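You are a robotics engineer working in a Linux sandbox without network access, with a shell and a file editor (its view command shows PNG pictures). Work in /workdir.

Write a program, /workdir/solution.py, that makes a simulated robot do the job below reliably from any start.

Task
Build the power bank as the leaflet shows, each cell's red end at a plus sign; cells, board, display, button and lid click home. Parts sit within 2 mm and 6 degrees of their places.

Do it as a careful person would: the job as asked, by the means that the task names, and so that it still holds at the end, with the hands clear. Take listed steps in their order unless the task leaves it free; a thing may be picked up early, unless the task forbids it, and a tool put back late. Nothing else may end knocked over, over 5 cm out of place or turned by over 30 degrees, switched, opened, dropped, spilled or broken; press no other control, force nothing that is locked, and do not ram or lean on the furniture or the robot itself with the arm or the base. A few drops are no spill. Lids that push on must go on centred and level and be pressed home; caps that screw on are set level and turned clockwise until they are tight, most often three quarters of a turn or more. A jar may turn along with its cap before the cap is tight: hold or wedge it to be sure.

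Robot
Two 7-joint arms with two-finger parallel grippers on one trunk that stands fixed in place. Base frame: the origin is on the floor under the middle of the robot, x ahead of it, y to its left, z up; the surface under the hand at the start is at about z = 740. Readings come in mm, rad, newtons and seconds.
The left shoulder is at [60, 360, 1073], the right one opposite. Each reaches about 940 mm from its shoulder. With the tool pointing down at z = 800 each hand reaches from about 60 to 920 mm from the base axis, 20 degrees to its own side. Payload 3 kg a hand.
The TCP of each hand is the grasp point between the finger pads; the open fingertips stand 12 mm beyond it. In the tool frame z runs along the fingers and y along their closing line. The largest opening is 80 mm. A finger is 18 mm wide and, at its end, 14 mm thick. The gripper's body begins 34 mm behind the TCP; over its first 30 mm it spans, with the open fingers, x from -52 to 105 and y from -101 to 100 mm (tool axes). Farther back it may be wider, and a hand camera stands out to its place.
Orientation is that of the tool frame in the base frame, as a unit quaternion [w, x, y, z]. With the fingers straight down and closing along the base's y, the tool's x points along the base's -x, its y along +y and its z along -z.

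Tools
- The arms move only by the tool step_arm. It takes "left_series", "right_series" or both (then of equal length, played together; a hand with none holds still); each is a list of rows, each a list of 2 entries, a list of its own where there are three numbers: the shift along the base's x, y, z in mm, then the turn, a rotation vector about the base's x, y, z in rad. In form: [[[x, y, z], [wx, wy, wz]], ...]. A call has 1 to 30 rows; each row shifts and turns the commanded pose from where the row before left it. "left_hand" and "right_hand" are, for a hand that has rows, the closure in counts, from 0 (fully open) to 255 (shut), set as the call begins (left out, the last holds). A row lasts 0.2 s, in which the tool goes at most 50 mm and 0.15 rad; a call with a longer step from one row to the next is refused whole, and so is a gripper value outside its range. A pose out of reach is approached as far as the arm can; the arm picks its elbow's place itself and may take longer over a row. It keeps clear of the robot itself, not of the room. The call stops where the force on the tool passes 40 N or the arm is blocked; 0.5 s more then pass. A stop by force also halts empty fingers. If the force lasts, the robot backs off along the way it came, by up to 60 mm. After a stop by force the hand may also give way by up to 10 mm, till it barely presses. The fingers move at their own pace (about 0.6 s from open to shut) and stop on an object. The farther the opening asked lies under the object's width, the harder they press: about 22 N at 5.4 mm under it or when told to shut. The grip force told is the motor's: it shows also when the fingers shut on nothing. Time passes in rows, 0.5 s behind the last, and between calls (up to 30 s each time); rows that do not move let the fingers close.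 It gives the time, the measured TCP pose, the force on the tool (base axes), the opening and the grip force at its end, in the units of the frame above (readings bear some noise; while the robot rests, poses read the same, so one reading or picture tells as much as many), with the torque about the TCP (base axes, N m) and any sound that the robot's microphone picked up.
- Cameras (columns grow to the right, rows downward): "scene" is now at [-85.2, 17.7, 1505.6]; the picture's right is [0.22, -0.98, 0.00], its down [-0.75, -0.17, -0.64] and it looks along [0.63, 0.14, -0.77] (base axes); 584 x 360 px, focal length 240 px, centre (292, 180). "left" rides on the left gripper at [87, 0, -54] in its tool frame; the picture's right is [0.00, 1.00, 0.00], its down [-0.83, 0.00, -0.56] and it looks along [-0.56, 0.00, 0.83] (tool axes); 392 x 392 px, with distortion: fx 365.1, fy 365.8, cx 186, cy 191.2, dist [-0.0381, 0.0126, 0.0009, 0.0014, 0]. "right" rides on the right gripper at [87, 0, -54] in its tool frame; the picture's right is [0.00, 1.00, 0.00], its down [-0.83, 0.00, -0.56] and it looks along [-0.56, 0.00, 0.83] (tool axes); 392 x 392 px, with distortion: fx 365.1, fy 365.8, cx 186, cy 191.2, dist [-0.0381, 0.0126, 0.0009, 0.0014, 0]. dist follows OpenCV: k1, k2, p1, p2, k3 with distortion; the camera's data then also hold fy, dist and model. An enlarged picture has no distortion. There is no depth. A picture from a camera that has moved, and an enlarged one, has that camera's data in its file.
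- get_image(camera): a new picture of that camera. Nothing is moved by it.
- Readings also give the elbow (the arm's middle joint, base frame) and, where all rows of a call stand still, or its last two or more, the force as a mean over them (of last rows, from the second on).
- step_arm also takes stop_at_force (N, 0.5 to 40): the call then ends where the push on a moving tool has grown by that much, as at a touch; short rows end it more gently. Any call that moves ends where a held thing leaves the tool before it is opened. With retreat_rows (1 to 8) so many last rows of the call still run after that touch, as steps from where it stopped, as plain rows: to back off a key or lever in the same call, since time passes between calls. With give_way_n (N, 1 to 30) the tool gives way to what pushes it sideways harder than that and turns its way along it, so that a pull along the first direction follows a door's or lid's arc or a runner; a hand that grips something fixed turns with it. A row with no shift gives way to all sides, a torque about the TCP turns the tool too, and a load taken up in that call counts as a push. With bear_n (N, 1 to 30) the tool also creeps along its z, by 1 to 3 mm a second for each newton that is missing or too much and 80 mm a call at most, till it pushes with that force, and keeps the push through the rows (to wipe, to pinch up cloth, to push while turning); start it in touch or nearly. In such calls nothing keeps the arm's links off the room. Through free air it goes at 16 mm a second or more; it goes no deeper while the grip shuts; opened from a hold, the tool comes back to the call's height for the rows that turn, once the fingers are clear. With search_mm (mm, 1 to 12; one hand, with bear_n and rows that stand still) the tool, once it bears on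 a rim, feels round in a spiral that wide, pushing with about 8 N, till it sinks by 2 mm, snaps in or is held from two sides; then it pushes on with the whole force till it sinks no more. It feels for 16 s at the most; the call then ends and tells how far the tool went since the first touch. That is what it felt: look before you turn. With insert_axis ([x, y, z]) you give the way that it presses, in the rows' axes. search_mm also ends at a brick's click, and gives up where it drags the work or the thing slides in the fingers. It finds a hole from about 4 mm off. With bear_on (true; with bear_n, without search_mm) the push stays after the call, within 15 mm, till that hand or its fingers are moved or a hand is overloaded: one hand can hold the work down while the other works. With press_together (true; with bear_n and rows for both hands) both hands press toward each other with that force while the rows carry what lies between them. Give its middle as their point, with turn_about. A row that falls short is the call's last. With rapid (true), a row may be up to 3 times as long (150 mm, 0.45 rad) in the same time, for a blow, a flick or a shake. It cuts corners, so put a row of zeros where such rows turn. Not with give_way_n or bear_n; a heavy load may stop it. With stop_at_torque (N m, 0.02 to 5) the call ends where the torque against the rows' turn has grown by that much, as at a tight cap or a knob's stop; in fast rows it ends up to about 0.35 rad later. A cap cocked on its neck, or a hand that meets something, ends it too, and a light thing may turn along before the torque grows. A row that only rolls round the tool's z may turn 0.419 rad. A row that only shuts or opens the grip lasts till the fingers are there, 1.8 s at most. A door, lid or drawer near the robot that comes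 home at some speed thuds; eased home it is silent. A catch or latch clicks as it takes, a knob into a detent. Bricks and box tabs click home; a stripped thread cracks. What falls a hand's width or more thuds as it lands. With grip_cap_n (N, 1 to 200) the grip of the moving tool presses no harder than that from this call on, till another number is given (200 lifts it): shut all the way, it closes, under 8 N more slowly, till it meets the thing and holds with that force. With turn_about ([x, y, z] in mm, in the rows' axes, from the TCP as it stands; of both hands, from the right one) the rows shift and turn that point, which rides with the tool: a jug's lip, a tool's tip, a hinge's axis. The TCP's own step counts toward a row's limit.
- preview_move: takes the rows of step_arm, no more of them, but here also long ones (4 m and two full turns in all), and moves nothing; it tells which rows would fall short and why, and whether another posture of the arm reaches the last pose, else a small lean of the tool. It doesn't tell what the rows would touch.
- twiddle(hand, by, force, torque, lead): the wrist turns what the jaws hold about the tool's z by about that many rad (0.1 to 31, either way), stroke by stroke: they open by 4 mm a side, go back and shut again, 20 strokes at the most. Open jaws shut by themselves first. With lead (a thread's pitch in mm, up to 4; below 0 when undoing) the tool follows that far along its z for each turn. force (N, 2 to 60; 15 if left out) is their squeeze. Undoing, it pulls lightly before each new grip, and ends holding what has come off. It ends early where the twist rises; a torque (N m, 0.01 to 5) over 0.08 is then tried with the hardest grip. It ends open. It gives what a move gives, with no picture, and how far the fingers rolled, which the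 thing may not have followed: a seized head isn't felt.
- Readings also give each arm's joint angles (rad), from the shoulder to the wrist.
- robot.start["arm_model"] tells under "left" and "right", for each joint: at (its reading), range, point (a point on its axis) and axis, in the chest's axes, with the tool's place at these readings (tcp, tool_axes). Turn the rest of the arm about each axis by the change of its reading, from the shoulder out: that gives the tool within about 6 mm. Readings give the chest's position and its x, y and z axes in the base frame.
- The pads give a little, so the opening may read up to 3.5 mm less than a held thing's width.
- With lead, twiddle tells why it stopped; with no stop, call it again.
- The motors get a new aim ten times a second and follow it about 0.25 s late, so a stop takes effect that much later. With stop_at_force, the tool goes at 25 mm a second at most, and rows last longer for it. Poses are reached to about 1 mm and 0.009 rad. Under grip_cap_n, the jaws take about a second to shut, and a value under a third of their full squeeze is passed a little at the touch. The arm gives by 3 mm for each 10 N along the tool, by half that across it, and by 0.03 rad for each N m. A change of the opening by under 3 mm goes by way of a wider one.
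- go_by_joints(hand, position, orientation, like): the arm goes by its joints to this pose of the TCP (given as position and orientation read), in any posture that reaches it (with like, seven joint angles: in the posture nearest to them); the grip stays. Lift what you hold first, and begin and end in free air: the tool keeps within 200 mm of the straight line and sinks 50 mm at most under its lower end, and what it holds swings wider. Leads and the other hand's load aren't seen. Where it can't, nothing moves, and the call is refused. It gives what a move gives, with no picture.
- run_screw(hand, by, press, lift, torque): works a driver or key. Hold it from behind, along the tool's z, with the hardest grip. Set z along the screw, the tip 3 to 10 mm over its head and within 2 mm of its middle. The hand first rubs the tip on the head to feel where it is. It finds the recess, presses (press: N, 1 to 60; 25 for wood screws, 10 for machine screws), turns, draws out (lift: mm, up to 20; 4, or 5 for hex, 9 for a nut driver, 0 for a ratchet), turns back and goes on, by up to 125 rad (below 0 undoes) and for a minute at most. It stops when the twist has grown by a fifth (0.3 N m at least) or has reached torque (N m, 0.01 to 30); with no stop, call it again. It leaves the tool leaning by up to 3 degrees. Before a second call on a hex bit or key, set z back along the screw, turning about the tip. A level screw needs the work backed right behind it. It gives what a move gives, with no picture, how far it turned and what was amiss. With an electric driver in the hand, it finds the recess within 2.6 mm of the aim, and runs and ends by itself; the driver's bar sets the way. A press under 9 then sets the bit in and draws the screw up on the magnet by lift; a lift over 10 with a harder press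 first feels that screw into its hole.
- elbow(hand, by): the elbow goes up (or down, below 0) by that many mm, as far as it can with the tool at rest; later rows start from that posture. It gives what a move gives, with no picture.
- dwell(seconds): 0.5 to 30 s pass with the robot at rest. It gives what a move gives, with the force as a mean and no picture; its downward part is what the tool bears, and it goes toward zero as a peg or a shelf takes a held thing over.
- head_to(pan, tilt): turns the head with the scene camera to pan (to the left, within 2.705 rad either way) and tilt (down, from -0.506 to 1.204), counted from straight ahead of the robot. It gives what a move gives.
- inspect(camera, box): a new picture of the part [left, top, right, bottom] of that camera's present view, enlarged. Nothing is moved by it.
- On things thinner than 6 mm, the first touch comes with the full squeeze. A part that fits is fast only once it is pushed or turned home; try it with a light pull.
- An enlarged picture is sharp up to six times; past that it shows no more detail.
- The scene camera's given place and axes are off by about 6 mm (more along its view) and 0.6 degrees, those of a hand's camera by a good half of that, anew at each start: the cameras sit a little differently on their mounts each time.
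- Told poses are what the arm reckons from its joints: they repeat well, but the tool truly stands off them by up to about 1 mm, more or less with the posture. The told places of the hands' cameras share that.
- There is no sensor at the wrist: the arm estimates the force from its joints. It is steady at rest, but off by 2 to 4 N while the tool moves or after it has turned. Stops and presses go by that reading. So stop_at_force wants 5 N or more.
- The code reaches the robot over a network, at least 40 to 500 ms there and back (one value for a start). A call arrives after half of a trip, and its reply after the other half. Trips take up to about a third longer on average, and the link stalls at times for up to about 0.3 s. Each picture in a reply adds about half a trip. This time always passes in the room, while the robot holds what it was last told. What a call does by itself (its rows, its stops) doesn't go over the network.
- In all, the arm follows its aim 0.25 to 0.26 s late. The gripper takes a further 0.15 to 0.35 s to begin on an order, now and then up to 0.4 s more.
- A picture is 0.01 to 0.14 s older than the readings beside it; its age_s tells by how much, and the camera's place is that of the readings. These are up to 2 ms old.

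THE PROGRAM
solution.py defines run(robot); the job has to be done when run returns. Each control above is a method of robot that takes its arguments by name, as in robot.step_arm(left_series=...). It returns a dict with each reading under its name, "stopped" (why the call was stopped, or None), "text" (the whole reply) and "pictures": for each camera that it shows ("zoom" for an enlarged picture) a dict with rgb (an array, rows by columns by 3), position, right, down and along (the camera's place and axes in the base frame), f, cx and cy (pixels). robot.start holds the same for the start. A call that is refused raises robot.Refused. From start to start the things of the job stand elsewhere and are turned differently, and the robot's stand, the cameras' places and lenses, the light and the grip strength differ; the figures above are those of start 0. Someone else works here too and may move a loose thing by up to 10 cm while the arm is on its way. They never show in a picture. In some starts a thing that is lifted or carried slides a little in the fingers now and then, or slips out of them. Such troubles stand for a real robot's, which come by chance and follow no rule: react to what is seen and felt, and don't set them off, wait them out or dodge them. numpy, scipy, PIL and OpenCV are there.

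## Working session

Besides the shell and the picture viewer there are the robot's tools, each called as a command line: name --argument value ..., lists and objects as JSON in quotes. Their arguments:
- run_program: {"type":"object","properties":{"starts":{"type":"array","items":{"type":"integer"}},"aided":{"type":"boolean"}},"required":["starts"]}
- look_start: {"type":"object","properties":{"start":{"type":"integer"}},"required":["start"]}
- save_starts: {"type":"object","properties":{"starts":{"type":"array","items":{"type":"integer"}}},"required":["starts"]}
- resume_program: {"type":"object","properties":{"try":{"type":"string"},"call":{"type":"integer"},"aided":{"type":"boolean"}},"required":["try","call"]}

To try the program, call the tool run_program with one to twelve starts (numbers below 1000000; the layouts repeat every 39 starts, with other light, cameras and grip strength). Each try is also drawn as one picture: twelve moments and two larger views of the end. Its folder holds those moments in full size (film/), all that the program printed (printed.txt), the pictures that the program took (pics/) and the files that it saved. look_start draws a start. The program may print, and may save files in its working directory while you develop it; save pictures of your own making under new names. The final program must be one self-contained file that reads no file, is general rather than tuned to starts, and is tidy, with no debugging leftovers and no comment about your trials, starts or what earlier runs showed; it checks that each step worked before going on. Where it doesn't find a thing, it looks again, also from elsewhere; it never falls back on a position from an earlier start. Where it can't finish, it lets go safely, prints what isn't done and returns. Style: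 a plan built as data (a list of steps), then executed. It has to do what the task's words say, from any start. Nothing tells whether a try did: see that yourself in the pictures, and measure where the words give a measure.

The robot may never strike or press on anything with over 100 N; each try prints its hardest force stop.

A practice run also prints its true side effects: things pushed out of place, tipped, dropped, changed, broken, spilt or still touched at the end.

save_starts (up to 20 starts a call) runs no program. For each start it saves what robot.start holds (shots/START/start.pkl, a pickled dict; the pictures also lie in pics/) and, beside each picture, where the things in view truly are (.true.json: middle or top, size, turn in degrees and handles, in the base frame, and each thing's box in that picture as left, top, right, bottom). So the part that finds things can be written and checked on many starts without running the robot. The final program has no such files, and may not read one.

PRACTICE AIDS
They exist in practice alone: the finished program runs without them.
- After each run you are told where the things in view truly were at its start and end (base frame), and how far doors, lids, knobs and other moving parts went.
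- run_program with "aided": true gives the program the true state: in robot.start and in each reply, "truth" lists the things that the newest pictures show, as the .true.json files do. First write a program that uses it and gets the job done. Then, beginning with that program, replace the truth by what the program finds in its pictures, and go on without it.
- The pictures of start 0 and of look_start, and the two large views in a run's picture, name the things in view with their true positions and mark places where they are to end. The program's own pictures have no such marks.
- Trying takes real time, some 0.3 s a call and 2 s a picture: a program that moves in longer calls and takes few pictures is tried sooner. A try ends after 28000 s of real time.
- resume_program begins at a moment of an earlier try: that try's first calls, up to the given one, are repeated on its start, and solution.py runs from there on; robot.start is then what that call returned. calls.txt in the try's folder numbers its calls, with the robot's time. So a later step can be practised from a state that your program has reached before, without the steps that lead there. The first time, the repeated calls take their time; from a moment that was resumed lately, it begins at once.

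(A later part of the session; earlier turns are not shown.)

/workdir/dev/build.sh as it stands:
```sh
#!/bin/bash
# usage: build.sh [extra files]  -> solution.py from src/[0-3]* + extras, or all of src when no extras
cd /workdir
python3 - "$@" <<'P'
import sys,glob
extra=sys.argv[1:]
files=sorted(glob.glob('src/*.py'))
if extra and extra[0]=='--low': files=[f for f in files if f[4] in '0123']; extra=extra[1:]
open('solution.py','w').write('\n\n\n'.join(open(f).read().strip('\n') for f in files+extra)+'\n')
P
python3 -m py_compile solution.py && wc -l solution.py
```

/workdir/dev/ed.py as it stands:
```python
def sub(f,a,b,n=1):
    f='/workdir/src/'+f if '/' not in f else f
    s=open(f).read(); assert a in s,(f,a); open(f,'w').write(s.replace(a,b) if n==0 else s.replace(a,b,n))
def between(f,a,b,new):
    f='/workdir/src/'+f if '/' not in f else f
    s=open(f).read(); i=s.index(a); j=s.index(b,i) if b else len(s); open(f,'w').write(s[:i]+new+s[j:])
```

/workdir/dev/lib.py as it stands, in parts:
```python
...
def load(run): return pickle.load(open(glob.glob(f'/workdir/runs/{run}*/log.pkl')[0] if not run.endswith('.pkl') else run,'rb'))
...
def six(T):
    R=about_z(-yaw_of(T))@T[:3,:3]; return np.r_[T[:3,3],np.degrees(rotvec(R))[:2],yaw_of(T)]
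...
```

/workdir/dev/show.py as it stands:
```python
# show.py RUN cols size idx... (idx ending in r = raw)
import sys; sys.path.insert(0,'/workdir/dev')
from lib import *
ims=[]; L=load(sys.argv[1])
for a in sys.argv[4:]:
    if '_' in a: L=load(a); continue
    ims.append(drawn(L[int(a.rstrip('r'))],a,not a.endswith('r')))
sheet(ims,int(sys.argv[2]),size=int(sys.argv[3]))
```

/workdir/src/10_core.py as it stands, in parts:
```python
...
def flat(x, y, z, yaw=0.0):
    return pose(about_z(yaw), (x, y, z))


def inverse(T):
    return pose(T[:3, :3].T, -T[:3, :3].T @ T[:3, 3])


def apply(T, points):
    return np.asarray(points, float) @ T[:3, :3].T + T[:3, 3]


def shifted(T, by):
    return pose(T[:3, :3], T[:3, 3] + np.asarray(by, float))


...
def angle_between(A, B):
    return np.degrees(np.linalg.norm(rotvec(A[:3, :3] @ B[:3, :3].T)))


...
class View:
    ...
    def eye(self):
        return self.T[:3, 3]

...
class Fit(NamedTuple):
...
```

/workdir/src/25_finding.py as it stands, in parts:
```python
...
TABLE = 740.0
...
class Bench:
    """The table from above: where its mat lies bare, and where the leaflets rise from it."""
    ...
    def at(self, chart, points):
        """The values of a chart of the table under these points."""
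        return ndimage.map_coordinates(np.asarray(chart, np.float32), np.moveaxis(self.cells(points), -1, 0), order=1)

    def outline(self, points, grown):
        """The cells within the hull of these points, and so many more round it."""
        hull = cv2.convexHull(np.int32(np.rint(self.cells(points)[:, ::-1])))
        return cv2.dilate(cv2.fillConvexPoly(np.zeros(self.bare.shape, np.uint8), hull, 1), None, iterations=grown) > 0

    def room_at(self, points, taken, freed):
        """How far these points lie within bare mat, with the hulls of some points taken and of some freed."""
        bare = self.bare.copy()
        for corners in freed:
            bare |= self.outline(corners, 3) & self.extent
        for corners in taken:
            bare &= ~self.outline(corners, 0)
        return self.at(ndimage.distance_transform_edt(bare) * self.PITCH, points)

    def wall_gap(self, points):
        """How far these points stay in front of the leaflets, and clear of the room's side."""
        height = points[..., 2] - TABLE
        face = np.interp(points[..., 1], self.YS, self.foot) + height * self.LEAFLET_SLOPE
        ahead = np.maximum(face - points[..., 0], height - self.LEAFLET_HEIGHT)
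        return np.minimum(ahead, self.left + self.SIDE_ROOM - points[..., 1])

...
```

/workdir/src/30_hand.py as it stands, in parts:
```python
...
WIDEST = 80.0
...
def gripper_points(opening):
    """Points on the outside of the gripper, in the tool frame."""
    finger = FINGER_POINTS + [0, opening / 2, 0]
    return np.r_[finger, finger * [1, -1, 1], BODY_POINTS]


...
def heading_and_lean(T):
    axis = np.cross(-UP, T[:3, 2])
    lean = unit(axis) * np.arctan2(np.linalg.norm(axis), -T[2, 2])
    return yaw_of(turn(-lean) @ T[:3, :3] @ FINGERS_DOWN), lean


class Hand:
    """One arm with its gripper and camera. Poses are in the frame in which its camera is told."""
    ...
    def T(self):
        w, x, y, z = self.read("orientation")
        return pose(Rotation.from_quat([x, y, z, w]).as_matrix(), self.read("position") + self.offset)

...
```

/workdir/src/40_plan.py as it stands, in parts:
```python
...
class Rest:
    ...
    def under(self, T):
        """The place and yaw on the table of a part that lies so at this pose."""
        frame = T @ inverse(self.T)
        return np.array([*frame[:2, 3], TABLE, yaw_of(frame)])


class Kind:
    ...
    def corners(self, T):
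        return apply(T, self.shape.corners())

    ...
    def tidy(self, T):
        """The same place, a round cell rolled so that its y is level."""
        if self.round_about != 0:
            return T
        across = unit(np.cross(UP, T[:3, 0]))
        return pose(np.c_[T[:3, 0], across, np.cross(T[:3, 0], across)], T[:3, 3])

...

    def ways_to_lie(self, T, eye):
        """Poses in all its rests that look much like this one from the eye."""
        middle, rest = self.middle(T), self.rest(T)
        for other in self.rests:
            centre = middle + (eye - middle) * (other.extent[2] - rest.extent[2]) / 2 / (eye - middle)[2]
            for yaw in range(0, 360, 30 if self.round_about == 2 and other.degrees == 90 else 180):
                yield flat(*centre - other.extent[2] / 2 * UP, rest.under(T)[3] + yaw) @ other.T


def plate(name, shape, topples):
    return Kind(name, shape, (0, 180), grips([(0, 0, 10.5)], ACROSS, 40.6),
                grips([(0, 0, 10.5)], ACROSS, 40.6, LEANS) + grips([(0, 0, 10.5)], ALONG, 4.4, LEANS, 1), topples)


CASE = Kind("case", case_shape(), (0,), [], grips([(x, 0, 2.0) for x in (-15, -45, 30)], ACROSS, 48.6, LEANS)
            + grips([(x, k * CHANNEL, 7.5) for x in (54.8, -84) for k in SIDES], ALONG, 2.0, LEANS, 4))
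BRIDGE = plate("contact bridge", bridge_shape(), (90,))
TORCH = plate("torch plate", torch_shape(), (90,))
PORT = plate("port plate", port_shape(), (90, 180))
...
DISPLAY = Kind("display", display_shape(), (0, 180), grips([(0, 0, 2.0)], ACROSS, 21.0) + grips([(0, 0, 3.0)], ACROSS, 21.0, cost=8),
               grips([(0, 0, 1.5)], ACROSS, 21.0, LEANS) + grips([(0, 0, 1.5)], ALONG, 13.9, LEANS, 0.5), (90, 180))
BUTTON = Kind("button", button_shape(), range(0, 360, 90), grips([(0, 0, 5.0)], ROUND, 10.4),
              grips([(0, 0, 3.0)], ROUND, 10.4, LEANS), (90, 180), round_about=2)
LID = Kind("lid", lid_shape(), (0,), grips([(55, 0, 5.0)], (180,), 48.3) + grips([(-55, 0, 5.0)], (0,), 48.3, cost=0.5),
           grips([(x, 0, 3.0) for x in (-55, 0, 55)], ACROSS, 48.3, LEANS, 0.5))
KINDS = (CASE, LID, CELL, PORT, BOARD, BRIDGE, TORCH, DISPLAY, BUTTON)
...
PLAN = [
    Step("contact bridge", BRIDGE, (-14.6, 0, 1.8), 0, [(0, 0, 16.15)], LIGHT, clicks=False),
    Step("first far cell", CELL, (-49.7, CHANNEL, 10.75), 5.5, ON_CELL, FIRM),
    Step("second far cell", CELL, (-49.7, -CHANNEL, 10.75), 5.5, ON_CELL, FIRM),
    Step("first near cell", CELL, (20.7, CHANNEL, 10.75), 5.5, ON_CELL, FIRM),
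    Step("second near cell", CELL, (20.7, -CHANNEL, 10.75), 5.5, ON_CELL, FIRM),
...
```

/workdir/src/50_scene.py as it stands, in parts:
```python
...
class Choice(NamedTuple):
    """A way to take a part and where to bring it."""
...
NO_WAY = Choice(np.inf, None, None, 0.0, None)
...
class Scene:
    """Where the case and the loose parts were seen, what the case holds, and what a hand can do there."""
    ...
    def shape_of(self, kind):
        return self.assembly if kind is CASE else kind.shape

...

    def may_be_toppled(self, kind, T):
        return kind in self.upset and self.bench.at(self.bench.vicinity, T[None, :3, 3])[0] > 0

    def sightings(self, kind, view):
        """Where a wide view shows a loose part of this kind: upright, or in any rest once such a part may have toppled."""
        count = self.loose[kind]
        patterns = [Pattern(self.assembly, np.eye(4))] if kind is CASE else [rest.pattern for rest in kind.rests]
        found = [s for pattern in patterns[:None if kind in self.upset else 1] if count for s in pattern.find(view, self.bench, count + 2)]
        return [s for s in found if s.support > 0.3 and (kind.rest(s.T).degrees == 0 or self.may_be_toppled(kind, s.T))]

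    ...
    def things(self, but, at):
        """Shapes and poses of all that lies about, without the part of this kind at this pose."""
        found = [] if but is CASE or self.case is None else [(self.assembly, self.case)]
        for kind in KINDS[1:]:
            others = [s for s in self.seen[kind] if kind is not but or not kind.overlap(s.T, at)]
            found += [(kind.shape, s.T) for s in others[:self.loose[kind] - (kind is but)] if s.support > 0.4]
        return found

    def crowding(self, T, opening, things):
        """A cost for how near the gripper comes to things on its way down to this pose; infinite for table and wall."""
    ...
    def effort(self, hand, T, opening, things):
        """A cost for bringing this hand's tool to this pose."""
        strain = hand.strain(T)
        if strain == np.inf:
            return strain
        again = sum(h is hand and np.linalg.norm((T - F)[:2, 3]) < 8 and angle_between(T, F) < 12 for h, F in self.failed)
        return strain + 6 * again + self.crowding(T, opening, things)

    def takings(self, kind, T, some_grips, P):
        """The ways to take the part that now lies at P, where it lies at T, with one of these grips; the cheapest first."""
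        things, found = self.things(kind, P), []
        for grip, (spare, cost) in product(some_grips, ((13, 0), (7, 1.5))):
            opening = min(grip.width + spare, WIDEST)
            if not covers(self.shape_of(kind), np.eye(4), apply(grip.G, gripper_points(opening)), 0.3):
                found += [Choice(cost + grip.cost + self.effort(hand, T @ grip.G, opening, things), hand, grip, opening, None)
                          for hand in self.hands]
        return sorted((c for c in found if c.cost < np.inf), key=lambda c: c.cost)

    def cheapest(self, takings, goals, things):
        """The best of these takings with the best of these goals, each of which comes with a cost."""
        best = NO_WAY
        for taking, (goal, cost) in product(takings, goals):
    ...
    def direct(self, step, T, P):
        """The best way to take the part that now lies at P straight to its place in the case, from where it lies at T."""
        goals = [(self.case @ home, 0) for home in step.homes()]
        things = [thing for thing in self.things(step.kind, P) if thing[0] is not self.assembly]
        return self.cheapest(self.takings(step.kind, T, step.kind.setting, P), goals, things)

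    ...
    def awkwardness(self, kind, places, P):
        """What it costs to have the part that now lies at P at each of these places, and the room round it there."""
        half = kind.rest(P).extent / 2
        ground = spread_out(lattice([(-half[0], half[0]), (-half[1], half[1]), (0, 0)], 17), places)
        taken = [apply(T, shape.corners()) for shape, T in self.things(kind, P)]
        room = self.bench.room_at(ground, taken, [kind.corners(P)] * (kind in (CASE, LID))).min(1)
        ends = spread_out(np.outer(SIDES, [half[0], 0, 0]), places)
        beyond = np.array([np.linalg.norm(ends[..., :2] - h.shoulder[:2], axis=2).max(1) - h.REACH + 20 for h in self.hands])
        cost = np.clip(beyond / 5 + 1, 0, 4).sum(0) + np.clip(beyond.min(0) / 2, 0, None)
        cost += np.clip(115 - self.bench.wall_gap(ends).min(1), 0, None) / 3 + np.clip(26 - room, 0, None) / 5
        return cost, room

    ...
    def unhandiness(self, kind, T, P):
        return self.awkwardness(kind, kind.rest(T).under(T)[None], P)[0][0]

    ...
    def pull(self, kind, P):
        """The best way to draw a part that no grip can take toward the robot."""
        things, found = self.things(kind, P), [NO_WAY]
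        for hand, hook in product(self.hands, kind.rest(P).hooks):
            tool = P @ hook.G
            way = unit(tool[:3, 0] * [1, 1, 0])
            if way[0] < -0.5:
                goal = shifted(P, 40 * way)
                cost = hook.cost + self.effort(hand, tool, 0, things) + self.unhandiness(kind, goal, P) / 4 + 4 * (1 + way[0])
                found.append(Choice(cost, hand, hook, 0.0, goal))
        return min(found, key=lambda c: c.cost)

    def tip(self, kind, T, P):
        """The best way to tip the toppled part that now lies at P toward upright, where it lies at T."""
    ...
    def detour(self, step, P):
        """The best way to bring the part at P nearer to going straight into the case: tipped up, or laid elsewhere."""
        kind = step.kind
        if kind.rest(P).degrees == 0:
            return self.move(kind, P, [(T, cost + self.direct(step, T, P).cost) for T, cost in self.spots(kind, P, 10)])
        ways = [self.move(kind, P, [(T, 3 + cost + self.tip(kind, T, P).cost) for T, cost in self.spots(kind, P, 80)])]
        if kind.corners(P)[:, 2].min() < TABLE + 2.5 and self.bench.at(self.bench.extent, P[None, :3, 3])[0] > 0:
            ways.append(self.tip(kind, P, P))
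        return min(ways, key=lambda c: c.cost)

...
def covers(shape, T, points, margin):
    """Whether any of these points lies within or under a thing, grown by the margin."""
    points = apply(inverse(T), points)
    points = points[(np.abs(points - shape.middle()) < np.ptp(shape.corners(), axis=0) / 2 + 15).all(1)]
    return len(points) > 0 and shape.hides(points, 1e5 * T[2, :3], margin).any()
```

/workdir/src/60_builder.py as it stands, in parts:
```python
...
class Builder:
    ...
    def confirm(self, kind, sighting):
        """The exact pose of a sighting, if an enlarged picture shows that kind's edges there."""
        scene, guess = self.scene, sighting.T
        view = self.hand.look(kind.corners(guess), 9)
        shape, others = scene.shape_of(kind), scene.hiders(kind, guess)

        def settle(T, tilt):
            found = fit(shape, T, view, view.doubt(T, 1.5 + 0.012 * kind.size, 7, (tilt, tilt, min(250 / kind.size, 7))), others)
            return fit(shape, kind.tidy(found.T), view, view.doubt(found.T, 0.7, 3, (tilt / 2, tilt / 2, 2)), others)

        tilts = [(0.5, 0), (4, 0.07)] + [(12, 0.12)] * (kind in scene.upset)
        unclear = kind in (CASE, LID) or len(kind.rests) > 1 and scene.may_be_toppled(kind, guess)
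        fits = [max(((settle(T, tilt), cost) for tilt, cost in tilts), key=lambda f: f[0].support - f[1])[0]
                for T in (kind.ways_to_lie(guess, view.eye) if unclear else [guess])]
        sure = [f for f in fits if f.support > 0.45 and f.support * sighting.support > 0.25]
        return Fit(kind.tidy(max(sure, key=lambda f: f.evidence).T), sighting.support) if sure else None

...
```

View /workdir/tmp/v.png

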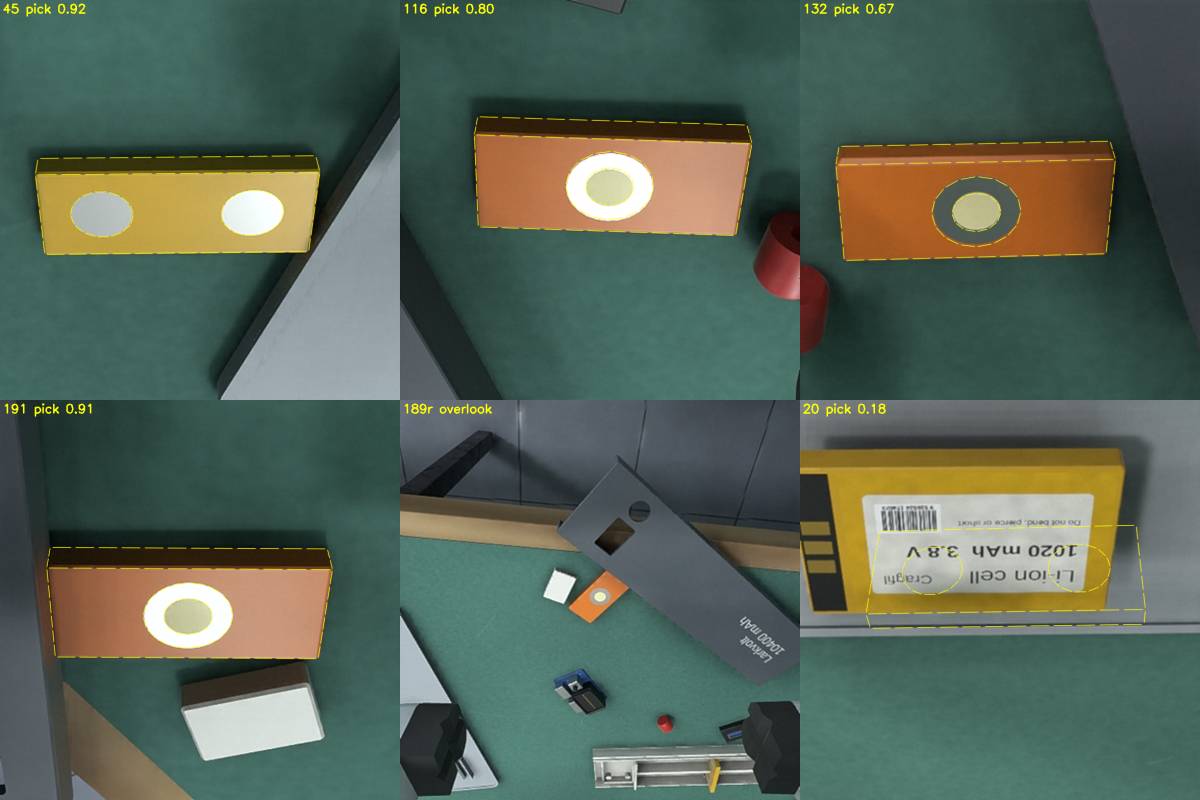

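```bash
cd /workdir && python3 - <<'P'
import sys; sys.path.insert(0,'dev')
from ed import *
between('40_plan.py','    def ways_to_lie','def plate(','''    def base(self, T):
        """The height of what a part at this pose lies on."""
        return self.middle(T)[2] - self.rest(T).extent[2] / 2

    def laid(self, T, eye, rest, level, yaw=0.0):
        """The pose in this rest and on this level that lies on the same line of sight."""
        middle, half = self.middle(T), rest.extent[2] / 2
        centre = middle + (eye - middle) * (level + half - middle[2]) / (eye - middle)[2]
        return flat(*centre[:2], level, self.rest(T).under(T)[3] + yaw) @ rest.T

    def ways_to_lie(self, T, eye):
        """Poses in all its rests that look much like this one from the eye."""
        return [self.laid(T, eye, rest, self.base(T), yaw) for rest in self.rests
                for yaw in range(0, 360, 30 if self.round_about == 2 and rest.degrees == 90 else 180)]

    def grounded(self, T, eye):
        """One picture tells little of depth: a part that seems sunk into the table, or toppled and just over it, lies on it."""
        rest = self.rest(T)
        lies_on_table = self.base(T) < TABLE + (6 if rest.degrees else 0) and T[2, :3] @ rest.T[2, :3] > 0.98
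        return self.laid(T, eye, rest, TABLE) if lies_on_table else T


''')
between('50_scene.py','    def may_be_toppled','    def sightings','''    def near_mat(self, T):
        return self.bench.at(self.bench.vicinity, T[None, :3, 3])[0] > 0

''')
sub('50_scene.py','''        return [s for s in found if s.support > 0.3 and (kind.rest(s.T).degrees == 0 or self.may_be_toppled(kind, s.T))]''',
'''        found = [s if self.near_mat(s.T) else Fit(s.T, 0.55 * s.support) for s in found]
        return [s for s in found if s.support > 0.3]''')
sub('50_scene.py','''        things, found = self.things(kind, P), []
        for grip, (spare, cost) in product(some_grips, ((13, 0), (7, 1.5))):
            opening = min(grip.width + spare, WIDEST)
            if not covers(self.shape_of(kind), np.eye(4), apply(grip.G, gripper_points(opening)), 0.3):
''','''        things, found = self.things(kind, P), []
        astray = kind in self.upset and kind.base(T) < TABLE + 2
        clear = self.bench.bare | self.bench.outline(kind.corners(P), 1)
        for grip, (spare, cost) in product(some_grips, ((13, 0), (7, 1.5))):
            opening = min(grip.width + spare, WIDEST)
            points = apply(grip.G, gripper_points(opening))
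            if astray:
                low = apply(T, points)[apply(T, points)[:, 2] < TABLE + 12]
                cost += 20 * np.sum(self.bench.at(clear, low) < 0.3) / (len(low) + 1)
            if not covers(self.shape_of(kind), np.eye(4), points, 0.3):
''')
sub('50_scene.py','''        things, found = self.things(kind, P), [NO_WAY]
''','''        things, now, found = self.things(kind, P), self.unhandiness(kind, P, P), [NO_WAY]
''')
between('50_scene.py','            if way[0] < -0.5:','        return min(found, key=lambda c: c.cost)\n\n    def tip','''            goal = shifted(P, 40 * way)
            if way[0] < -0.5 and (then := self.unhandiness(kind, goal, P)) < now - 0.5:
                cost = hook.cost + self.effort(hand, tool, 0, things) + then / 4 + 4 * (1 + way[0])
                found.append(Choice(cost, hand, hook, 0.0, goal))
''')
sub('50_scene.py','''        if kind.corners(P)[:, 2].min() < TABLE + 2.5 and self.bench.at(self.bench.extent, P[None, :3, 3])[0] > 0:
''','''        if kind.base(P) < TABLE + 2 and self.near_mat(P):
''')
sub('60_builder.py',"len(kind.rests) > 1 and scene.may_be_toppled(kind, guess)","len(kind.rests) > 1 and kind in scene.upset")
sub('60_builder.py',"return Fit(kind.tidy(max(sure, key=lambda f: f.evidence).T), sighting.support) if sure else None",
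"""if sure:
            return Fit(kind.grounded(kind.tidy(max(sure, key=lambda f: f.evidence).T), view.eye), sighting.support)
        return None""")
P
cat > dev/exp9.py <<'E'
PLAN[:]=[PLAN[k] for k in (0,8,9,5,6,7)]
_si=Scene.__init__
def si(self,h):
    _si(self,h); self.loose[LID]=1; self.upset|={BRIDGE,TORCH,PORT,DISPLAY,BUTTON}
Scene.__init__=si
E
dev/build.sh dev/debug.py dev/exp9.py; python3 --version
```

```text
1888 solution.py
Python 3.13.15
```

resume_program --try "031_start18" --call 104

```text
start 18: the program ran to its end; ended at 663 s after 198 calls; force stops 0; side effects: none; picture: runs/034_start18/film.png
truly, at the start (base frame, mm): power bank case middle [559.0, 104.0, 747.0], turned -81.0 degrees; contact bridge middle [583.0, -106.0, 752.0], turned -75.0 degrees; port plate middle [594.0, -146.0, 753.0], turned -75.0 degrees; torch plate middle [604.0, -187.0, 753.0], turned -75.0 degrees; round cell middle [419.0, 247.0, 749.0], turned 102.0 degrees; round cell middle [549.0, 273.0, 753.0], turned -88.0 degrees; round cell middle [551.0, 440.0, 749.0], turned -2.0 degrees; round cell middle [751.0, 317.0, 749.0], turned 78.0 degrees; charging board middle [473.0, -8.0, 747.0], turned -53.0 degrees; charge display middle [529.0, -194.0, 754.0], turned -75.0 degrees; button cap middle [456.0, -182.0, 756.0], turned -75.0 degrees; power bank lid middle [403.0, 37.0, 747.0], turned -112.0 degrees; cell board middle [574.0, 274.0, 746.0], turned -88.0 degrees; fittings board middle [526.0, -164.0, 745.0], turned -75.0 degrees; torch lamp middle [538.0, -352.0, 754.0], turned -90.0 degrees; round loudspeaker middle [588.0, -352.0, 754.0], turned -90.0 degrees
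truly, at the end (base frame, mm): power bank case middle [574.0, 106.0, 747.0], turned -90.0 degrees; contact bridge middle [507.0, -69.0, 742.0], turned -154.0 degrees; port plate middle [504.0, 134.0, 742.0], turned 34.0 degrees; torch plate middle [488.0, 90.0, 742.0], turned -131.0 degrees; round cell middle [419.0, 247.0, 749.0], turned 102.0 degrees; round cell middle [549.0, 273.0, 753.0], turned -88.0 degrees; round cell middle [551.0, 440.0, 749.0], turned -2.0 degrees; round cell middle [751.0, 317.0, 749.0], turned 78.0 degrees; charging board middle [473.0, -8.0, 747.0], turned -53.0 degrees; power bank lid middle [403.0, 37.0, 747.0], turned -112.0 degrees
contact bridge: the fingers met something on their way to the contact bridge
contact bridge: the fingers met something on their way to the contact bridge
contact bridge: the fingers met something on their way to the contact bridge
contact bridge: the fingers met something on their way to the contact bridge
contact bridge: the fingers met something on their way to the contact bridge
contact bridge: the fingers met something on their way to the contact bridge
contact bridge: the fingers did not close on the contact bridge as they should
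contact bridge: the fingers did not close on the contact bridge as they should
contact bridge: the fingers met something on their way to the contact bridge
seated 0 t=663 wall-elbow 285 back -4
```

```bash
cd /workdir && grep -v "settle\|release at" runs/034_start18/trace.txt | grep -v "play.*()$" | cut -c1-200 | head -60
```

```text
===== contact bridge t=204
    fit#0 calibrate fingers s=0.78 e=24 [395.2 -60.94 933.6 179.9 0.00 179.9] d [4.16 0.67 -2.65 0.06]
    fit#0 calibrate fingers s=0.78 e=25 [395.2 -60.93 933.6 179.9 0.00 179.9] d [0.03 0.00 -0.02 0.04]
  calib right [-0.53 -1.95 -4.57 0.00 -0.06 0.08]
    fit#7 calibrate fingers s=0.77 e=24 [389.6 173.5 935.3 -179.9 0.00 -179.8] d [-0.14 3.87 -1.15 0.19]
    fit#7 calibrate fingers s=0.79 e=25 [389.6 173.5 935.3 -179.9 0.00 -179.7] d [0.01 0.00 -0.01 0.12]
  calib left [-3.42 0.74 -0.89 0.00 -0.17 0.25]
  survey case:0.87@562/102,0.50@551/161 lid:0.80@405/30,0.40@430/96 port plate:0.66@497/136,0.64@543/190 charging board:0.72@474/-9 contact bridge:0.99@514/-65,0.45@492/-75 torch plate:0.70@495/95,0.5
  confirm case (0.84 rest 0 [558.5 104.1 747.5] [0.04 -0.16 -81.57])
    fit#16 pick case s=0.83 e=404 [559.0 104.4 740.1 -0.07 0.08 -81.57] d [0.53 0.29 -0.20 0.26]
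    fit#16 pick case s=0.83 e=404 [559.0 104.4 740.1 -0.07 0.08 -81.57] d [0.53 0.29 -0.20 0.26]
  picked case left cost 0.10 w 47.70 twist -7.06
  lowered [-0.08 0.52 0.44 0.00 0.15 0.08]
  shifted case 0.10 ([572.0 106.0 740.0] rest 0 leans (0.16 0.00))
  confirm case (0.88 rest 0 [573.0 105.5 747.5] [0.06 -0.15 -89.69])
  case at [573.0 105.5 740.3 0.06 -0.15 -89.69]
  confirm contact bridge (0.88 rest 90 [506.0 -68.99 741.8] [0.00 0.00 34.67])
    fit#21 pick contact bridge s=0.83 e=74 [499.2 -72.85 741.2 -78.52 62.72 -67.83] d [-0.18 0.73 -0.58 0.35]
    fit#21 pick contact bridge s=0.83 e=74 [499.2 -72.83 741.2 -75.67 64.80 -63.90] d [-0.16 0.74 -0.60 0.42]
      play t=317 [505.2 -68.51 755.6] aim [505.2 -68.51 755.6] F [0.60 0.50 0.40] w 53.60 stopped in row 8 (right hand): the force on the tool changed (stopped in row 8 (right hand): the force on the 
  !! pick the fingers met something on their way to the contact bridge
===== contact bridge t=320
  confirm contact bridge (0.87 rest 90 [506.2 -68.81 741.8] [0.00 0.00 34.64])
    fit#24 pick contact bridge s=0.92 e=90 [498.6 -72.04 741.3 5.24 89.60 41.51] d [-0.99 1.39 -0.43 0.36]
    fit#24 pick contact bridge s=0.92 e=89 [498.6 -72.05 741.3 -2.96 89.67 31.13] d [-1.00 1.38 -0.45 0.39]
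      play t=343 [504.8 -67.90 755.5] aim [504.8 -67.90 755.5] F [-1.80 -0.80 2.70] w 53.60 stopped in row 11 (left hand): the force on the tool changed (stopped in row 11 (left hand): the force on th
  !! pick the fingers met something on their way to the contact bridge
===== contact bridge t=345
  confirm contact bridge (0.83 rest 90 [506.4 -69.03 741.8] [0.00 0.00 34.89])
    fit#27 pick contact bridge s=0.85 e=77 [498.6 -72.01 741.6 -100.7 42.12 -99.59] d [-1.22 1.62 -0.24 0.39]
    fit#27 pick contact bridge s=0.85 e=77 [498.6 -72.00 741.6 -95.81 47.42 -92.33] d [-1.22 1.63 -0.24 0.48]
      play t=376 [506.7 -66.81 755.7] aim [506.7 -66.81 755.7] F [0.30 0.50 -1.20] w 53.60 stopped in row 9 (left hand): the force on the tool changed  (stopped in row 9 (left hand): the force on the 
  !! pick the fingers met something on their way to the contact bridge
===== contact bridge t=378
  confirm contact bridge (0.95 rest 90 [506.1 -68.79 741.8] [0.00 0.00 -146.2])
    fit#30 pick contact bridge s=0.80 e=72 [512.2 -63.70 741.0 -82.24 59.83 106.9] d [-0.56 0.51 -0.77 0.80]
    fit#30 pick contact bridge s=0.80 e=72 [512.2 -63.69 741.0 -91.13 52.01 94.27] d [-0.58 0.50 -0.80 0.90]
      play t=406 [507.0 -67.58 756.0] aim [507.0 -67.58 756.0] F [0.60 -1.50 -0.40] w 53.60 stopped in row 7 (right hand): the force on the tool changed (stopped in row 7 (right hand): the force on th
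  !! pick the fingers met something on their way to the contact bridge
===== contact bridge t=408
  survey case:0.83@577/102,0.45@746/107 lid:0.77@402/23,0.60@420/67 port plate:0.73@510/138,0.44@363/1 charging board:0.72@472/-11 contact bridge:0.99@513/-65,0.46@486/-71 torch plate:0.54@496/96,0.34
  confirm contact bridge (0.88 rest 90 [506.0 -69.26 741.8] [0.00 0.00 34.64])
    fit#45 pick contact bridge s=0.61 e=47 [499.8 -72.94 741.5 -114.3 24.66 -120.6] d [0.46 0.92 -0.39 0.73]
    fit#45 pick contact bridge s=0.65 e=66 [499.6 -73.12 740.4 -1.07 81.63 33.47] d [0.15 0.69 -0.28 8.37]
      play t=484 [506.7 -67.79 757.4] aim [506.7 -67.79 757.4] F [-1.60 0.00 1.50] w 53.60 stopped in row 8 (right hand): the force on the tool changed (stopped in row 8 (right hand): the force on the
  !! pick the fingers met something on their way to the contact bridge
===== contact bridge t=486
  confirm contact bridge (0.90 rest 90 [507.0 -68.71 741.8] [0.00 0.00 -144.3])
    fit#48 pick contact bridge s=0.76 e=61 [513.1 -63.39 741.1 -23.00 87.68 -174.3] d [-0.49 0.69 -0.68 0.72]
    fit#48 pick contact bridge s=0.77 e=61 [513.0 -63.49 741.2 32.83 85.33 -103.5] d [-0.60 0.64 -0.61 1.21]
      play t=504 [504.5 -70.00 757.5] aim [504.5 -70.00 757.5] F [-0.50 -0.20 4.80] w 53.60 stopped in row 10 (right hand): the force on the tool change (stopped in row 10 (right hand): the force on t
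  !! pick the fingers met something on their way to the contact bridge
===== contact bridge t=506
  confirm contact bridge (0.95 rest 90 [505.5 -68.68 741.8] [0.00 0.00 34.69])
    fit#51 pick contact bridge s=0.89 e=82 [498.6 -72.02 741.1 12.35 89.15 50.53] d [-0.28 1.26 -0.71 0.27]
    fit#51 pick contact bridge s=0.89 e=82 [498.6 -72.03 741.1 8.40 89.48 45.53] d [-0.29 1.26 -0.72 0.28]
  !! pick the fingers did not close on the contact bridge as they should
===== contact bridge t=540
  confirm contact bridge (0.87 rest 90 [511.1 -79.90 741.8] [0.00 0.00 29.87])
    fit#54 pick contact bridge s=0.93 e=90 [503.0 -81.93 741.1 3.65 89.61 34.52] d [-1.08 2.00 -0.62 0.33]
```

```bash
cd /workdir && python3 - <<'P'
import sys; sys.path.insert(0,'dev')
from lib import *
L=load('034_start18')
for i in (21,24,27,30,45,48,51):
    e=L[i]; T=e['tool']; P=max(e['fits'],key=lambda f:f['support'])['T']
    print(i,e['hand'],T[:3,3],heading_and_lean(T)[0].round(),np.degrees(heading_and_lean(T)[1]),BRIDGE.base(P))
P
python3 dev/show.py 034_start18 3 400 19r 21 24 27 45 51
```

```text
21 right [505.76 -69.21 783.05] 35.0 [ 0.16 -0.01  0.  ] 739.4203045336084
24 left [505.54 -69.2  782.43] -145.0 [ 0.07 -0.09  0.  ] 739.5534953555594
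27 left [506.85 -68.31 781.96] 35.0 [-0.25 -0.06  0.  ] 739.757892553383
30 right [507.9  -67.38 782.16] -147.0 [-0.1  -0.26  0.  ] 739.2252151640386
45 right [508.07 -67.39 784.84] 34.0 [-11.05  16.32   0.  ] 739.716088650559
48 right [504.18 -70.6  784.77] 36.0 [ 11.87 -16.51   0.  ] 739.3929753031434
51 left [508.25 -66.48 784.87] -145.0 [-11.3   16.35   0.  ] 739.2849470929517
```

View /workdir/tmp/v.png

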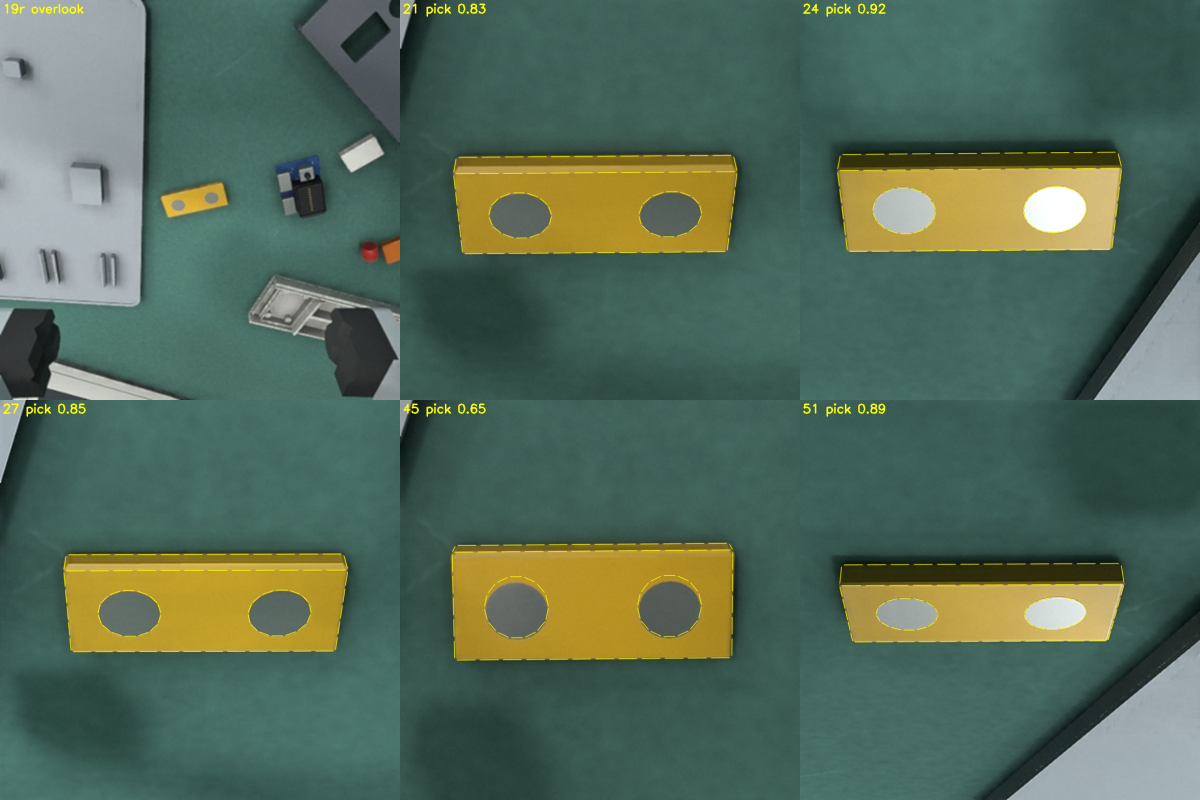

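```bash
cd /workdir && python3 - <<'P'
import sys; sys.path.insert(0,'dev')
from ed import *
between('50_scene.py','''        astray = kind in''','''            if not covers(self.shape_of(kind)''','''        room = self.bench.room([], [kind.corners(P)]) if kind in self.upset and kind.base(T) < TABLE + 2 else None
        for grip, (spare, cost) in product(some_grips, ((13, 0), (7, 1.5))):
            opening = min(grip.width + spare, WIDEST)
            points = apply(grip.G, gripper_points(opening))
            if room is not None:
                fingers = apply(T, points)
                cost += max(0, 7 - self.bench.at(room, fingers[fingers[:, 2] < TABLE + 12]).min(initial=7))
''')
between('25_finding.py','    def room_at','    def wall_gap','''    def room(self, taken, freed):
        """A chart of how far each place lies within bare mat, with the hulls of some points taken and of some freed."""
        bare = self.bare.copy()
        for corners in freed:
            bare |= self.outline(corners, 1 + (np.ptp(corners, axis=0).max() > 100) * 2) & self.extent
        for corners in taken:
            bare &= ~self.outline(corners, 0)
        return ndimage.distance_transform_edt(bare) * self.PITCH

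''')
sub('50_scene.py',"room = self.bench.room_at(ground, taken, [kind.corners(P)] * (kind in (CASE, LID))).min(1)",
"room = self.bench.at(self.bench.room(taken, [kind.corners(P)] * (kind.base(P) < TABLE + 4)), ground).min(1)")
sub('50_scene.py',"""        again = sum(h is hand and np.linalg.norm((T - F)[:2, 3]) < 8 and angle_between(T, F) < 12 for h, F in self.failed)
        return strain + 6 * again + self.crowding(T, opening, things)""",
"""        again = sum(6 if h is hand and angle_between(T, F) < 12 else 3 for h, F in self.failed
                    if np.linalg.norm((T - F)[:2, 3]) < 9 and abs(T[:3, 1] @ F[:3, 1]) > 0.97)
        return strain + again + self.crowding(T, opening, things)""")
P
grep -n "room_at" src/*; dev/build.sh dev/debug.py dev/exp9.py
```

```text
1888 solution.py
```

```bash
cd /workdir && python3 - <<'P'
import sys; sys.path.insert(0,'dev')
from ed import *
sub('50_scene.py',"[kind.corners(P)] * (kind.base(P) < TABLE + 4)","[kind.corners(P)] * (kind in (CASE, LID))")
P
dev/build.sh dev/debug.py dev/exp9.py
```

```text
1888 solution.py
```

resume_program --try "031_start18" --call 104

```text
start 18: the program ran to its end; ended at 665 s after 196 calls; force stops 0; side effects: none; picture: runs/035_start18/film.png
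truly, at the start (base frame, mm): power bank case middle [559.0, 104.0, 747.0], turned -81.0 degrees; contact bridge middle [583.0, -106.0, 752.0], turned -75.0 degrees; port plate middle [594.0, -146.0, 753.0], turned -75.0 degrees; torch plate middle [604.0, -187.0, 753.0], turned -75.0 degrees; round cell middle [419.0, 247.0, 749.0], turned 102.0 degrees; round cell middle [549.0, 273.0, 753.0], turned -88.0 degrees; round cell middle [551.0, 440.0, 749.0], turned -2.0 degrees; round cell middle [751.0, 317.0, 749.0], turned 78.0 degrees; charging board middle [473.0, -8.0, 747.0], turned -53.0 degrees; charge display middle [529.0, -194.0, 754.0], turned -75.0 degrees; button cap middle [456.0, -182.0, 756.0], turned -75.0 degrees; power bank lid middle [403.0, 37.0, 747.0], turned -112.0 degrees; cell board middle [574.0, 274.0, 746.0], turned -88.0 degrees; fittings board middle [526.0, -164.0, 745.0], turned -75.0 degrees; torch lamp middle [538.0, -352.0, 754.0], turned -90.0 degrees; round loudspeaker middle [588.0, -352.0, 754.0], turned -90.0 degrees
truly, at the end (base frame, mm): power bank case middle [573.0, 105.0, 747.0], turned -90.0 degrees; contact bridge middle [515.0, -80.0, 742.0], turned -147.0 degrees; port plate middle [504.0, 134.0, 742.0], turned 34.0 degrees; torch plate middle [488.0, 90.0, 742.0], turned -131.0 degrees; round cell middle [419.0, 247.0, 749.0], turned 102.0 degrees; round cell middle [549.0, 273.0, 753.0], turned -88.0 degrees; round cell middle [551.0, 440.0, 749.0], turned -2.0 degrees; round cell middle [751.0, 317.0, 749.0], turned 78.0 degrees; charging board middle [473.0, -8.0, 747.0], turned -53.0 degrees; power bank lid middle [403.0, 37.0, 747.0], turned -112.0 degrees
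contact bridge: the fingers met something on their way to the contact bridge
contact bridge: the fingers did not close on the contact bridge as they should
contact bridge: the fingers met something on their way to the contact bridge
contact bridge: the fingers met something on their way to the contact bridge
contact bridge: the fingers met something on their way to the contact bridge
contact bridge: the fingers met something on their way to the contact bridge
contact bridge: the fingers met something on their way to the contact bridge
contact bridge: the fingers met something on their way to the contact bridge
contact bridge: the fingers met something on their way to the contact bridge
seated 0 t=665 wall-elbow 285 back 1
```

```bash
cd /workdir && cat > dev/offline.py <<'E'
import sys,time; sys.path.insert(0,'/workdir/dev')
from lib import *
class R:
    start=dict(pictures=dict(left={},right={}),**{f'{n}_{k}':v for n in('left','right') for k,v in dict(orientation=[0,0,1,0],position=[500,0,1000]).items()})
def scene_of(run):
    d,seen=pickle.load(open(f'/workdir/runs/{run}/bench.pkl','rb'))
    hands=[Hand(R,n,set()) for n in('right','left')]; sc=Scene(hands)
    sc.bench=Bench.__new__(Bench); sc.bench.__dict__=d
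    sc.seen={k:[Fit(T,s) for T,s in seen[k.name]] for k in KINDS}
    return sc
def desc(c,P):
    if c.hand is None: return 'none'
    h,l=heading_and_lean(P@c.grip.G); return f'{c.cost:.1f} {c.hand.name} w{c.grip.width:.0f} open{c.opening:.0f} head{h:.0f} lean{np.degrees(np.linalg.norm(l)):.0f}'+(f' goal {six(c.goal@inverse(np.eye(4)))[:3]}' if c.goal is not None else '')
E
python3 - <<'P'
import sys; sys.path.insert(0,'/workdir/dev')
from offline import *
sc=scene_of('035_start18'); sc.case=flat(573,105.5,740,-89.7); sc.upset={BRIDGE}
P=flat(506,-69,740,34.7)@BRIDGE.rests[1].T
for c in sc.takings(BRIDGE,P,BRIDGE.rests[1].moving,P)[:14]: print(desc(c,P))
t=time.time(); print(desc(sc.detour(PLAN[0],P),P),time.time()-t, desc(sc.direct(PLAN[0],P,P),P))
room=sc.bench.room([], [BRIDGE.corners(P)])
cv2.imwrite('tmp/v.png',cv2.resize(np.uint8(np.clip(room*12+60*(room>0),0,255))[10:110,100:260],None,fx=5,fy=5,interpolation=0))
P
grep -v "settle\|release at" runs/035_start18/trace.txt | grep -v "play.*()$" | cut -c1-120 | sed -n 14,30p
```

```text
7.0 right w41 open54 head35 lean0
7.0 left w41 open54 head-145 lean0
7.3 right w41 open54 head35 lean10
7.3 right w41 open54 head35 lean10
7.3 left w41 open54 head-145 lean10
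7.3 left w41 open54 head-145 lean10
7.4 left w41 open54 head35 lean0
7.5 right w41 open54 head35 lean20
7.5 right w41 open54 head35 lean20
7.6 right w41 open54 head-145 lean0
7.7 left w41 open54 head35 lean10
7.7 left w41 open54 head35 lean10
7.7 right w41 open54 head35 lean28
7.8 left w41 open54 head-145 lean20
18.8 left w41 open54 head-145 lean0 goal [522.99  12.04 741.81] 4.6029112339019775 none
  shifted case 0.10 ([572.0 106.0 740.0] rest 0 leans (0.21 0.00))
  confirm case (0.90 rest 0 [571.8 104.9 747.3] [0.03 -0.16 -89.77])
  case at [571.8 104.9 740.1 0.03 -0.16 -89.77]
  confirm contact bridge (0.87 rest 90 [506.1 -69.01 741.8] [0.00 0.00 34.66])
    fit#21 pick contact bridge s=0.93 e=90 [498.6 -71.98 740.9 19.24 88.22 59.28] d [-0.80 1.63 -0.83 0.32]
    fit#21 pick contact bridge s=0.93 e=90 [498.6 -72.00 740.9 15.87 88.71 55.00] d [-0.81 1.62 -0.85 0.32]
      play t=326 [505.0 -67.22 755.9] aim [505.0 -67.22 755.9] F [-0.70 2.00 1.50] w 53.60 stopped in row 8 (left hand):
  !! pick the fingers met something on their way to the contact bridge
===== contact bridge t=329
  confirm contact bridge (0.87 rest 90 [506.1 -69.04 741.8] [0.00 0.00 34.65])
    fit#24 pick contact bridge s=0.84 e=75 [498.4 -71.97 741.6 -98.20 44.88 -95.89] d [-0.99 1.67 -0.23 0.40]
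    fit#24 pick contact bridge s=0.84 e=75 [498.4 -71.96 741.6 -95.86 47.36 -92.42] d [-0.99 1.67 -0.24 0.43]
  !! pick the fingers did not close on the contact bridge as they should
===== contact bridge t=366
  confirm contact bridge (0.86 rest 90 [516.3 -81.57 741.8] [0.00 0.00 33.20])
    fit#27 pick contact bridge s=0.93 e=90 [508.5 -84.09 741.1 6.12 89.52 41.08] d [-1.07 1.92 -0.66 0.35]
    fit#27 pick contact bridge s=0.93 e=90 [508.5 -84.10 741.1 3.14 89.63 37.31] d [-1.08 1.91 -0.68 0.35]
```

View /workdir/tmp/v.png

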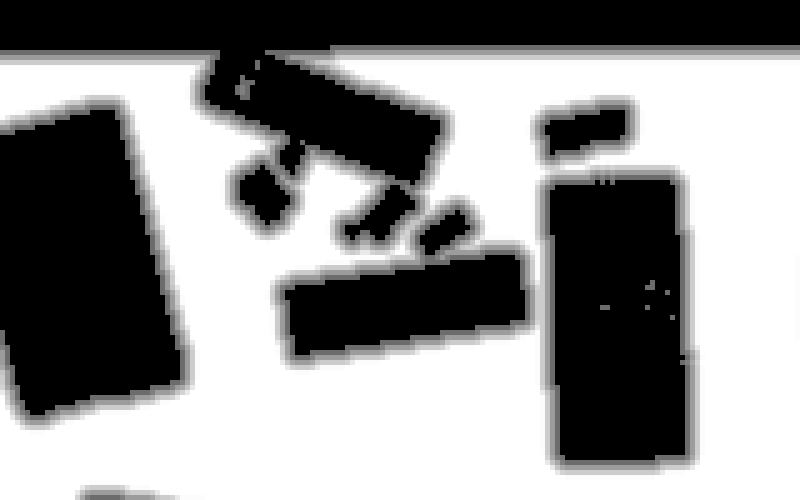

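```bash
cd /workdir && python3 - <<'P'
import sys; sys.path.insert(0,'dev')
from ed import *
between('50_scene.py','''            points = apply(grip.G, gripper_points(opening))
''','''                found += [Choice(cost + grip.cost''','''            points = apply(T @ grip.G, gripper_points(opening))
            if room is not None:
                cost += max(0, 7 - self.bench.at(room, points[points[:, 2] < TABLE + 12]).min(initial=7))
            if not covers(self.shape_of(kind), T, points, 0.3):
''')
P
python3 - <<'P'
import sys; sys.path.insert(0,'/workdir/dev')
from offline import *
sc=scene_of('035_start18'); sc.case=flat(573,105.5,740,-89.7); sc.upset=set(KINDS)
for st,P in ((PLAN[0],flat(506,-69,740,34.7)@BRIDGE.rests[1].T),(PLAN[8],flat(488,90,740,49)@TORCH.rests[1].T),(PLAN[9],flat(504,134,740,34)@PORT.rests[1].T),(PLAN[6],flat(440,14,740,20)@DISPLAY.rests[2].T),(PLAN[7],flat(502,63,740,20)@BUTTON.rests[1].T)):
    k=st.kind; print(k.name,[desc(c,P) for c in sc.takings(k,P,k.rest(P).moving,P)[:3]])
    t=time.time(); print('   ',desc(sc.detour(st,P),P),time.time()-t, desc(sc.direct(st,P,P),P))
P
dev/build.sh dev/debug.py dev/exp9.py
```

```text
contact bridge ['0.0 left w16 open29 head-55 lean0', '0.0 right w16 open29 head125 lean0', '0.3 left w16 open29 head-55 lean10']
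    17.4 left w16 open29 head125 lean20 goal [522.99  12.04 741.81] 4.746655225753784 none
torch plate ['2.3 left w18 open25 head-41 lean0', '2.3 right w18 open25 head139 lean0', '2.7 left w18 open25 head-41 lean10']
    21.3 left w18 open25 head-41 lean0 goal [534.98 -34.   742.3 ] 4.916855335235596 none
port plate ['5.3 right w41 open48 head34 lean0', '5.3 left w41 open48 head-146 lean0', '5.4 right w41 open54 head34 lean0']
    22.6 left w41 open48 head34 lean0 goal [564.18 -29.49 742.3 ] 4.976585388183594 none
display ['37.0 left w14 open27 head-70 lean0', '37.0 right w14 open27 head110 lean0', '37.0 right w21 open34 head20 lean0']
    47.1 left w21 open34 head20 lean0 goal [544. -34. 745.] 4.73223614692688 none
button ['3.0 left w10 open23 head-70 lean0', '3.0 right w10 open23 head110 lean0', '3.3 left w10 open23 head-70 lean10']
    11.6 left w10 open23 head-70 lean0 goal [441.32 -63.26 745.18] 5.057059288024902 none
1887 solution.py
```

resume_program --try "031_start18" --call 104

```text
start 18: the program ran to its end; ended at 1305 s after 491 calls; force stops 0; side effects: none; picture: runs/036_start18/film.png
truly, at the start (base frame, mm): power bank case middle [559.0, 104.0, 747.0], turned -81.0 degrees; contact bridge middle [583.0, -106.0, 752.0], turned -75.0 degrees; port plate middle [594.0, -146.0, 753.0], turned -75.0 degrees; torch plate middle [604.0, -187.0, 753.0], turned -75.0 degrees; round cell middle [419.0, 247.0, 749.0], turned 102.0 degrees; round cell middle [549.0, 273.0, 753.0], turned -88.0 degrees; round cell middle [551.0, 440.0, 749.0], turned -2.0 degrees; round cell middle [751.0, 317.0, 749.0], turned 78.0 degrees; charging board middle [473.0, -8.0, 747.0], turned -53.0 degrees; charge display middle [529.0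, -194.0, 754.0], turned -75.0 degrees; button cap middle [456.0, -182.0, 756.0], turned -75.0 degrees; power bank lid middle [403.0, 37.0, 747.0], turned -112.0 degrees; cell board middle [574.0, 274.0, 746.0], turned -88.0 degrees; fittings board middle [526.0, -164.0, 745.0], turned -75.0 degrees; torch lamp middle [538.0, -352.0, 754.0], turned -90.0 degrees; round loudspeaker middle [588.0, -352.0, 754.0], turned -90.0 degrees
truly, at the end (base frame, mm): power bank case middle [576.0, 93.0, 747.0], turned -106.0 degrees; contact bridge middle [580.0, 107.0, 750.0], turned -106.0 degrees; port plate middle [552.0, 8.0, 751.0], turned -106.0 degrees; round cell middle [419.0, 247.0, 749.0], turned 102.0 degrees; round cell middle [549.0, 273.0, 753.0], turned -88.0 degrees; round cell middle [551.0, 440.0, 749.0], turned -2.0 degrees; round cell middle [751.0, 317.0, 749.0], turned 78.0 degrees; charging board middle [557.0, 26.0, 753.0], turned -106.0 degrees; charge display middle [564.0, 28.0, 758.0], turned -106.0 degrees; button cap middle [545.0, 33.0, 760.0], turned -82.0 degrees; power bank lid middle [403.0, 37.0, 747.0], turned -112.0 degrees
contact bridge: the fingers did not close on the contact bridge as they should
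contact bridge: the fingers did not close on the contact bridge as they should
contact bridge: the fingers did not close on the contact bridge as they should
contact bridge: the fingers did not close on the contact bridge as they should
contact bridge: the fingers did not close on the contact bridge as they should
solution.py:1847: RuntimeWarning: invalid value encountered in arccos
  trace(Builder,'shift',lambda s,r,k,P,c: say('  shifted',k.name,c.cost,c.goal is not None and (c.goal[:3,3],'rest',k.rest(c.goal).degrees,'leans',[np.degrees(np.arccos(-(T@c.grip.G)[2,2])) for T in (P,c.goal)])))
solution.py:864: RuntimeWarning: invalid value encountered in arccos
  twist, lean = abs(self.twist(T)) / self.MOST_TWIST, np.arccos(min(-T[2, 2], 1))
port plate: the fingers met something on their way to the port plate
display: the display is not where it was
seated 6 t=1305 wall-elbow 240 back 1
```

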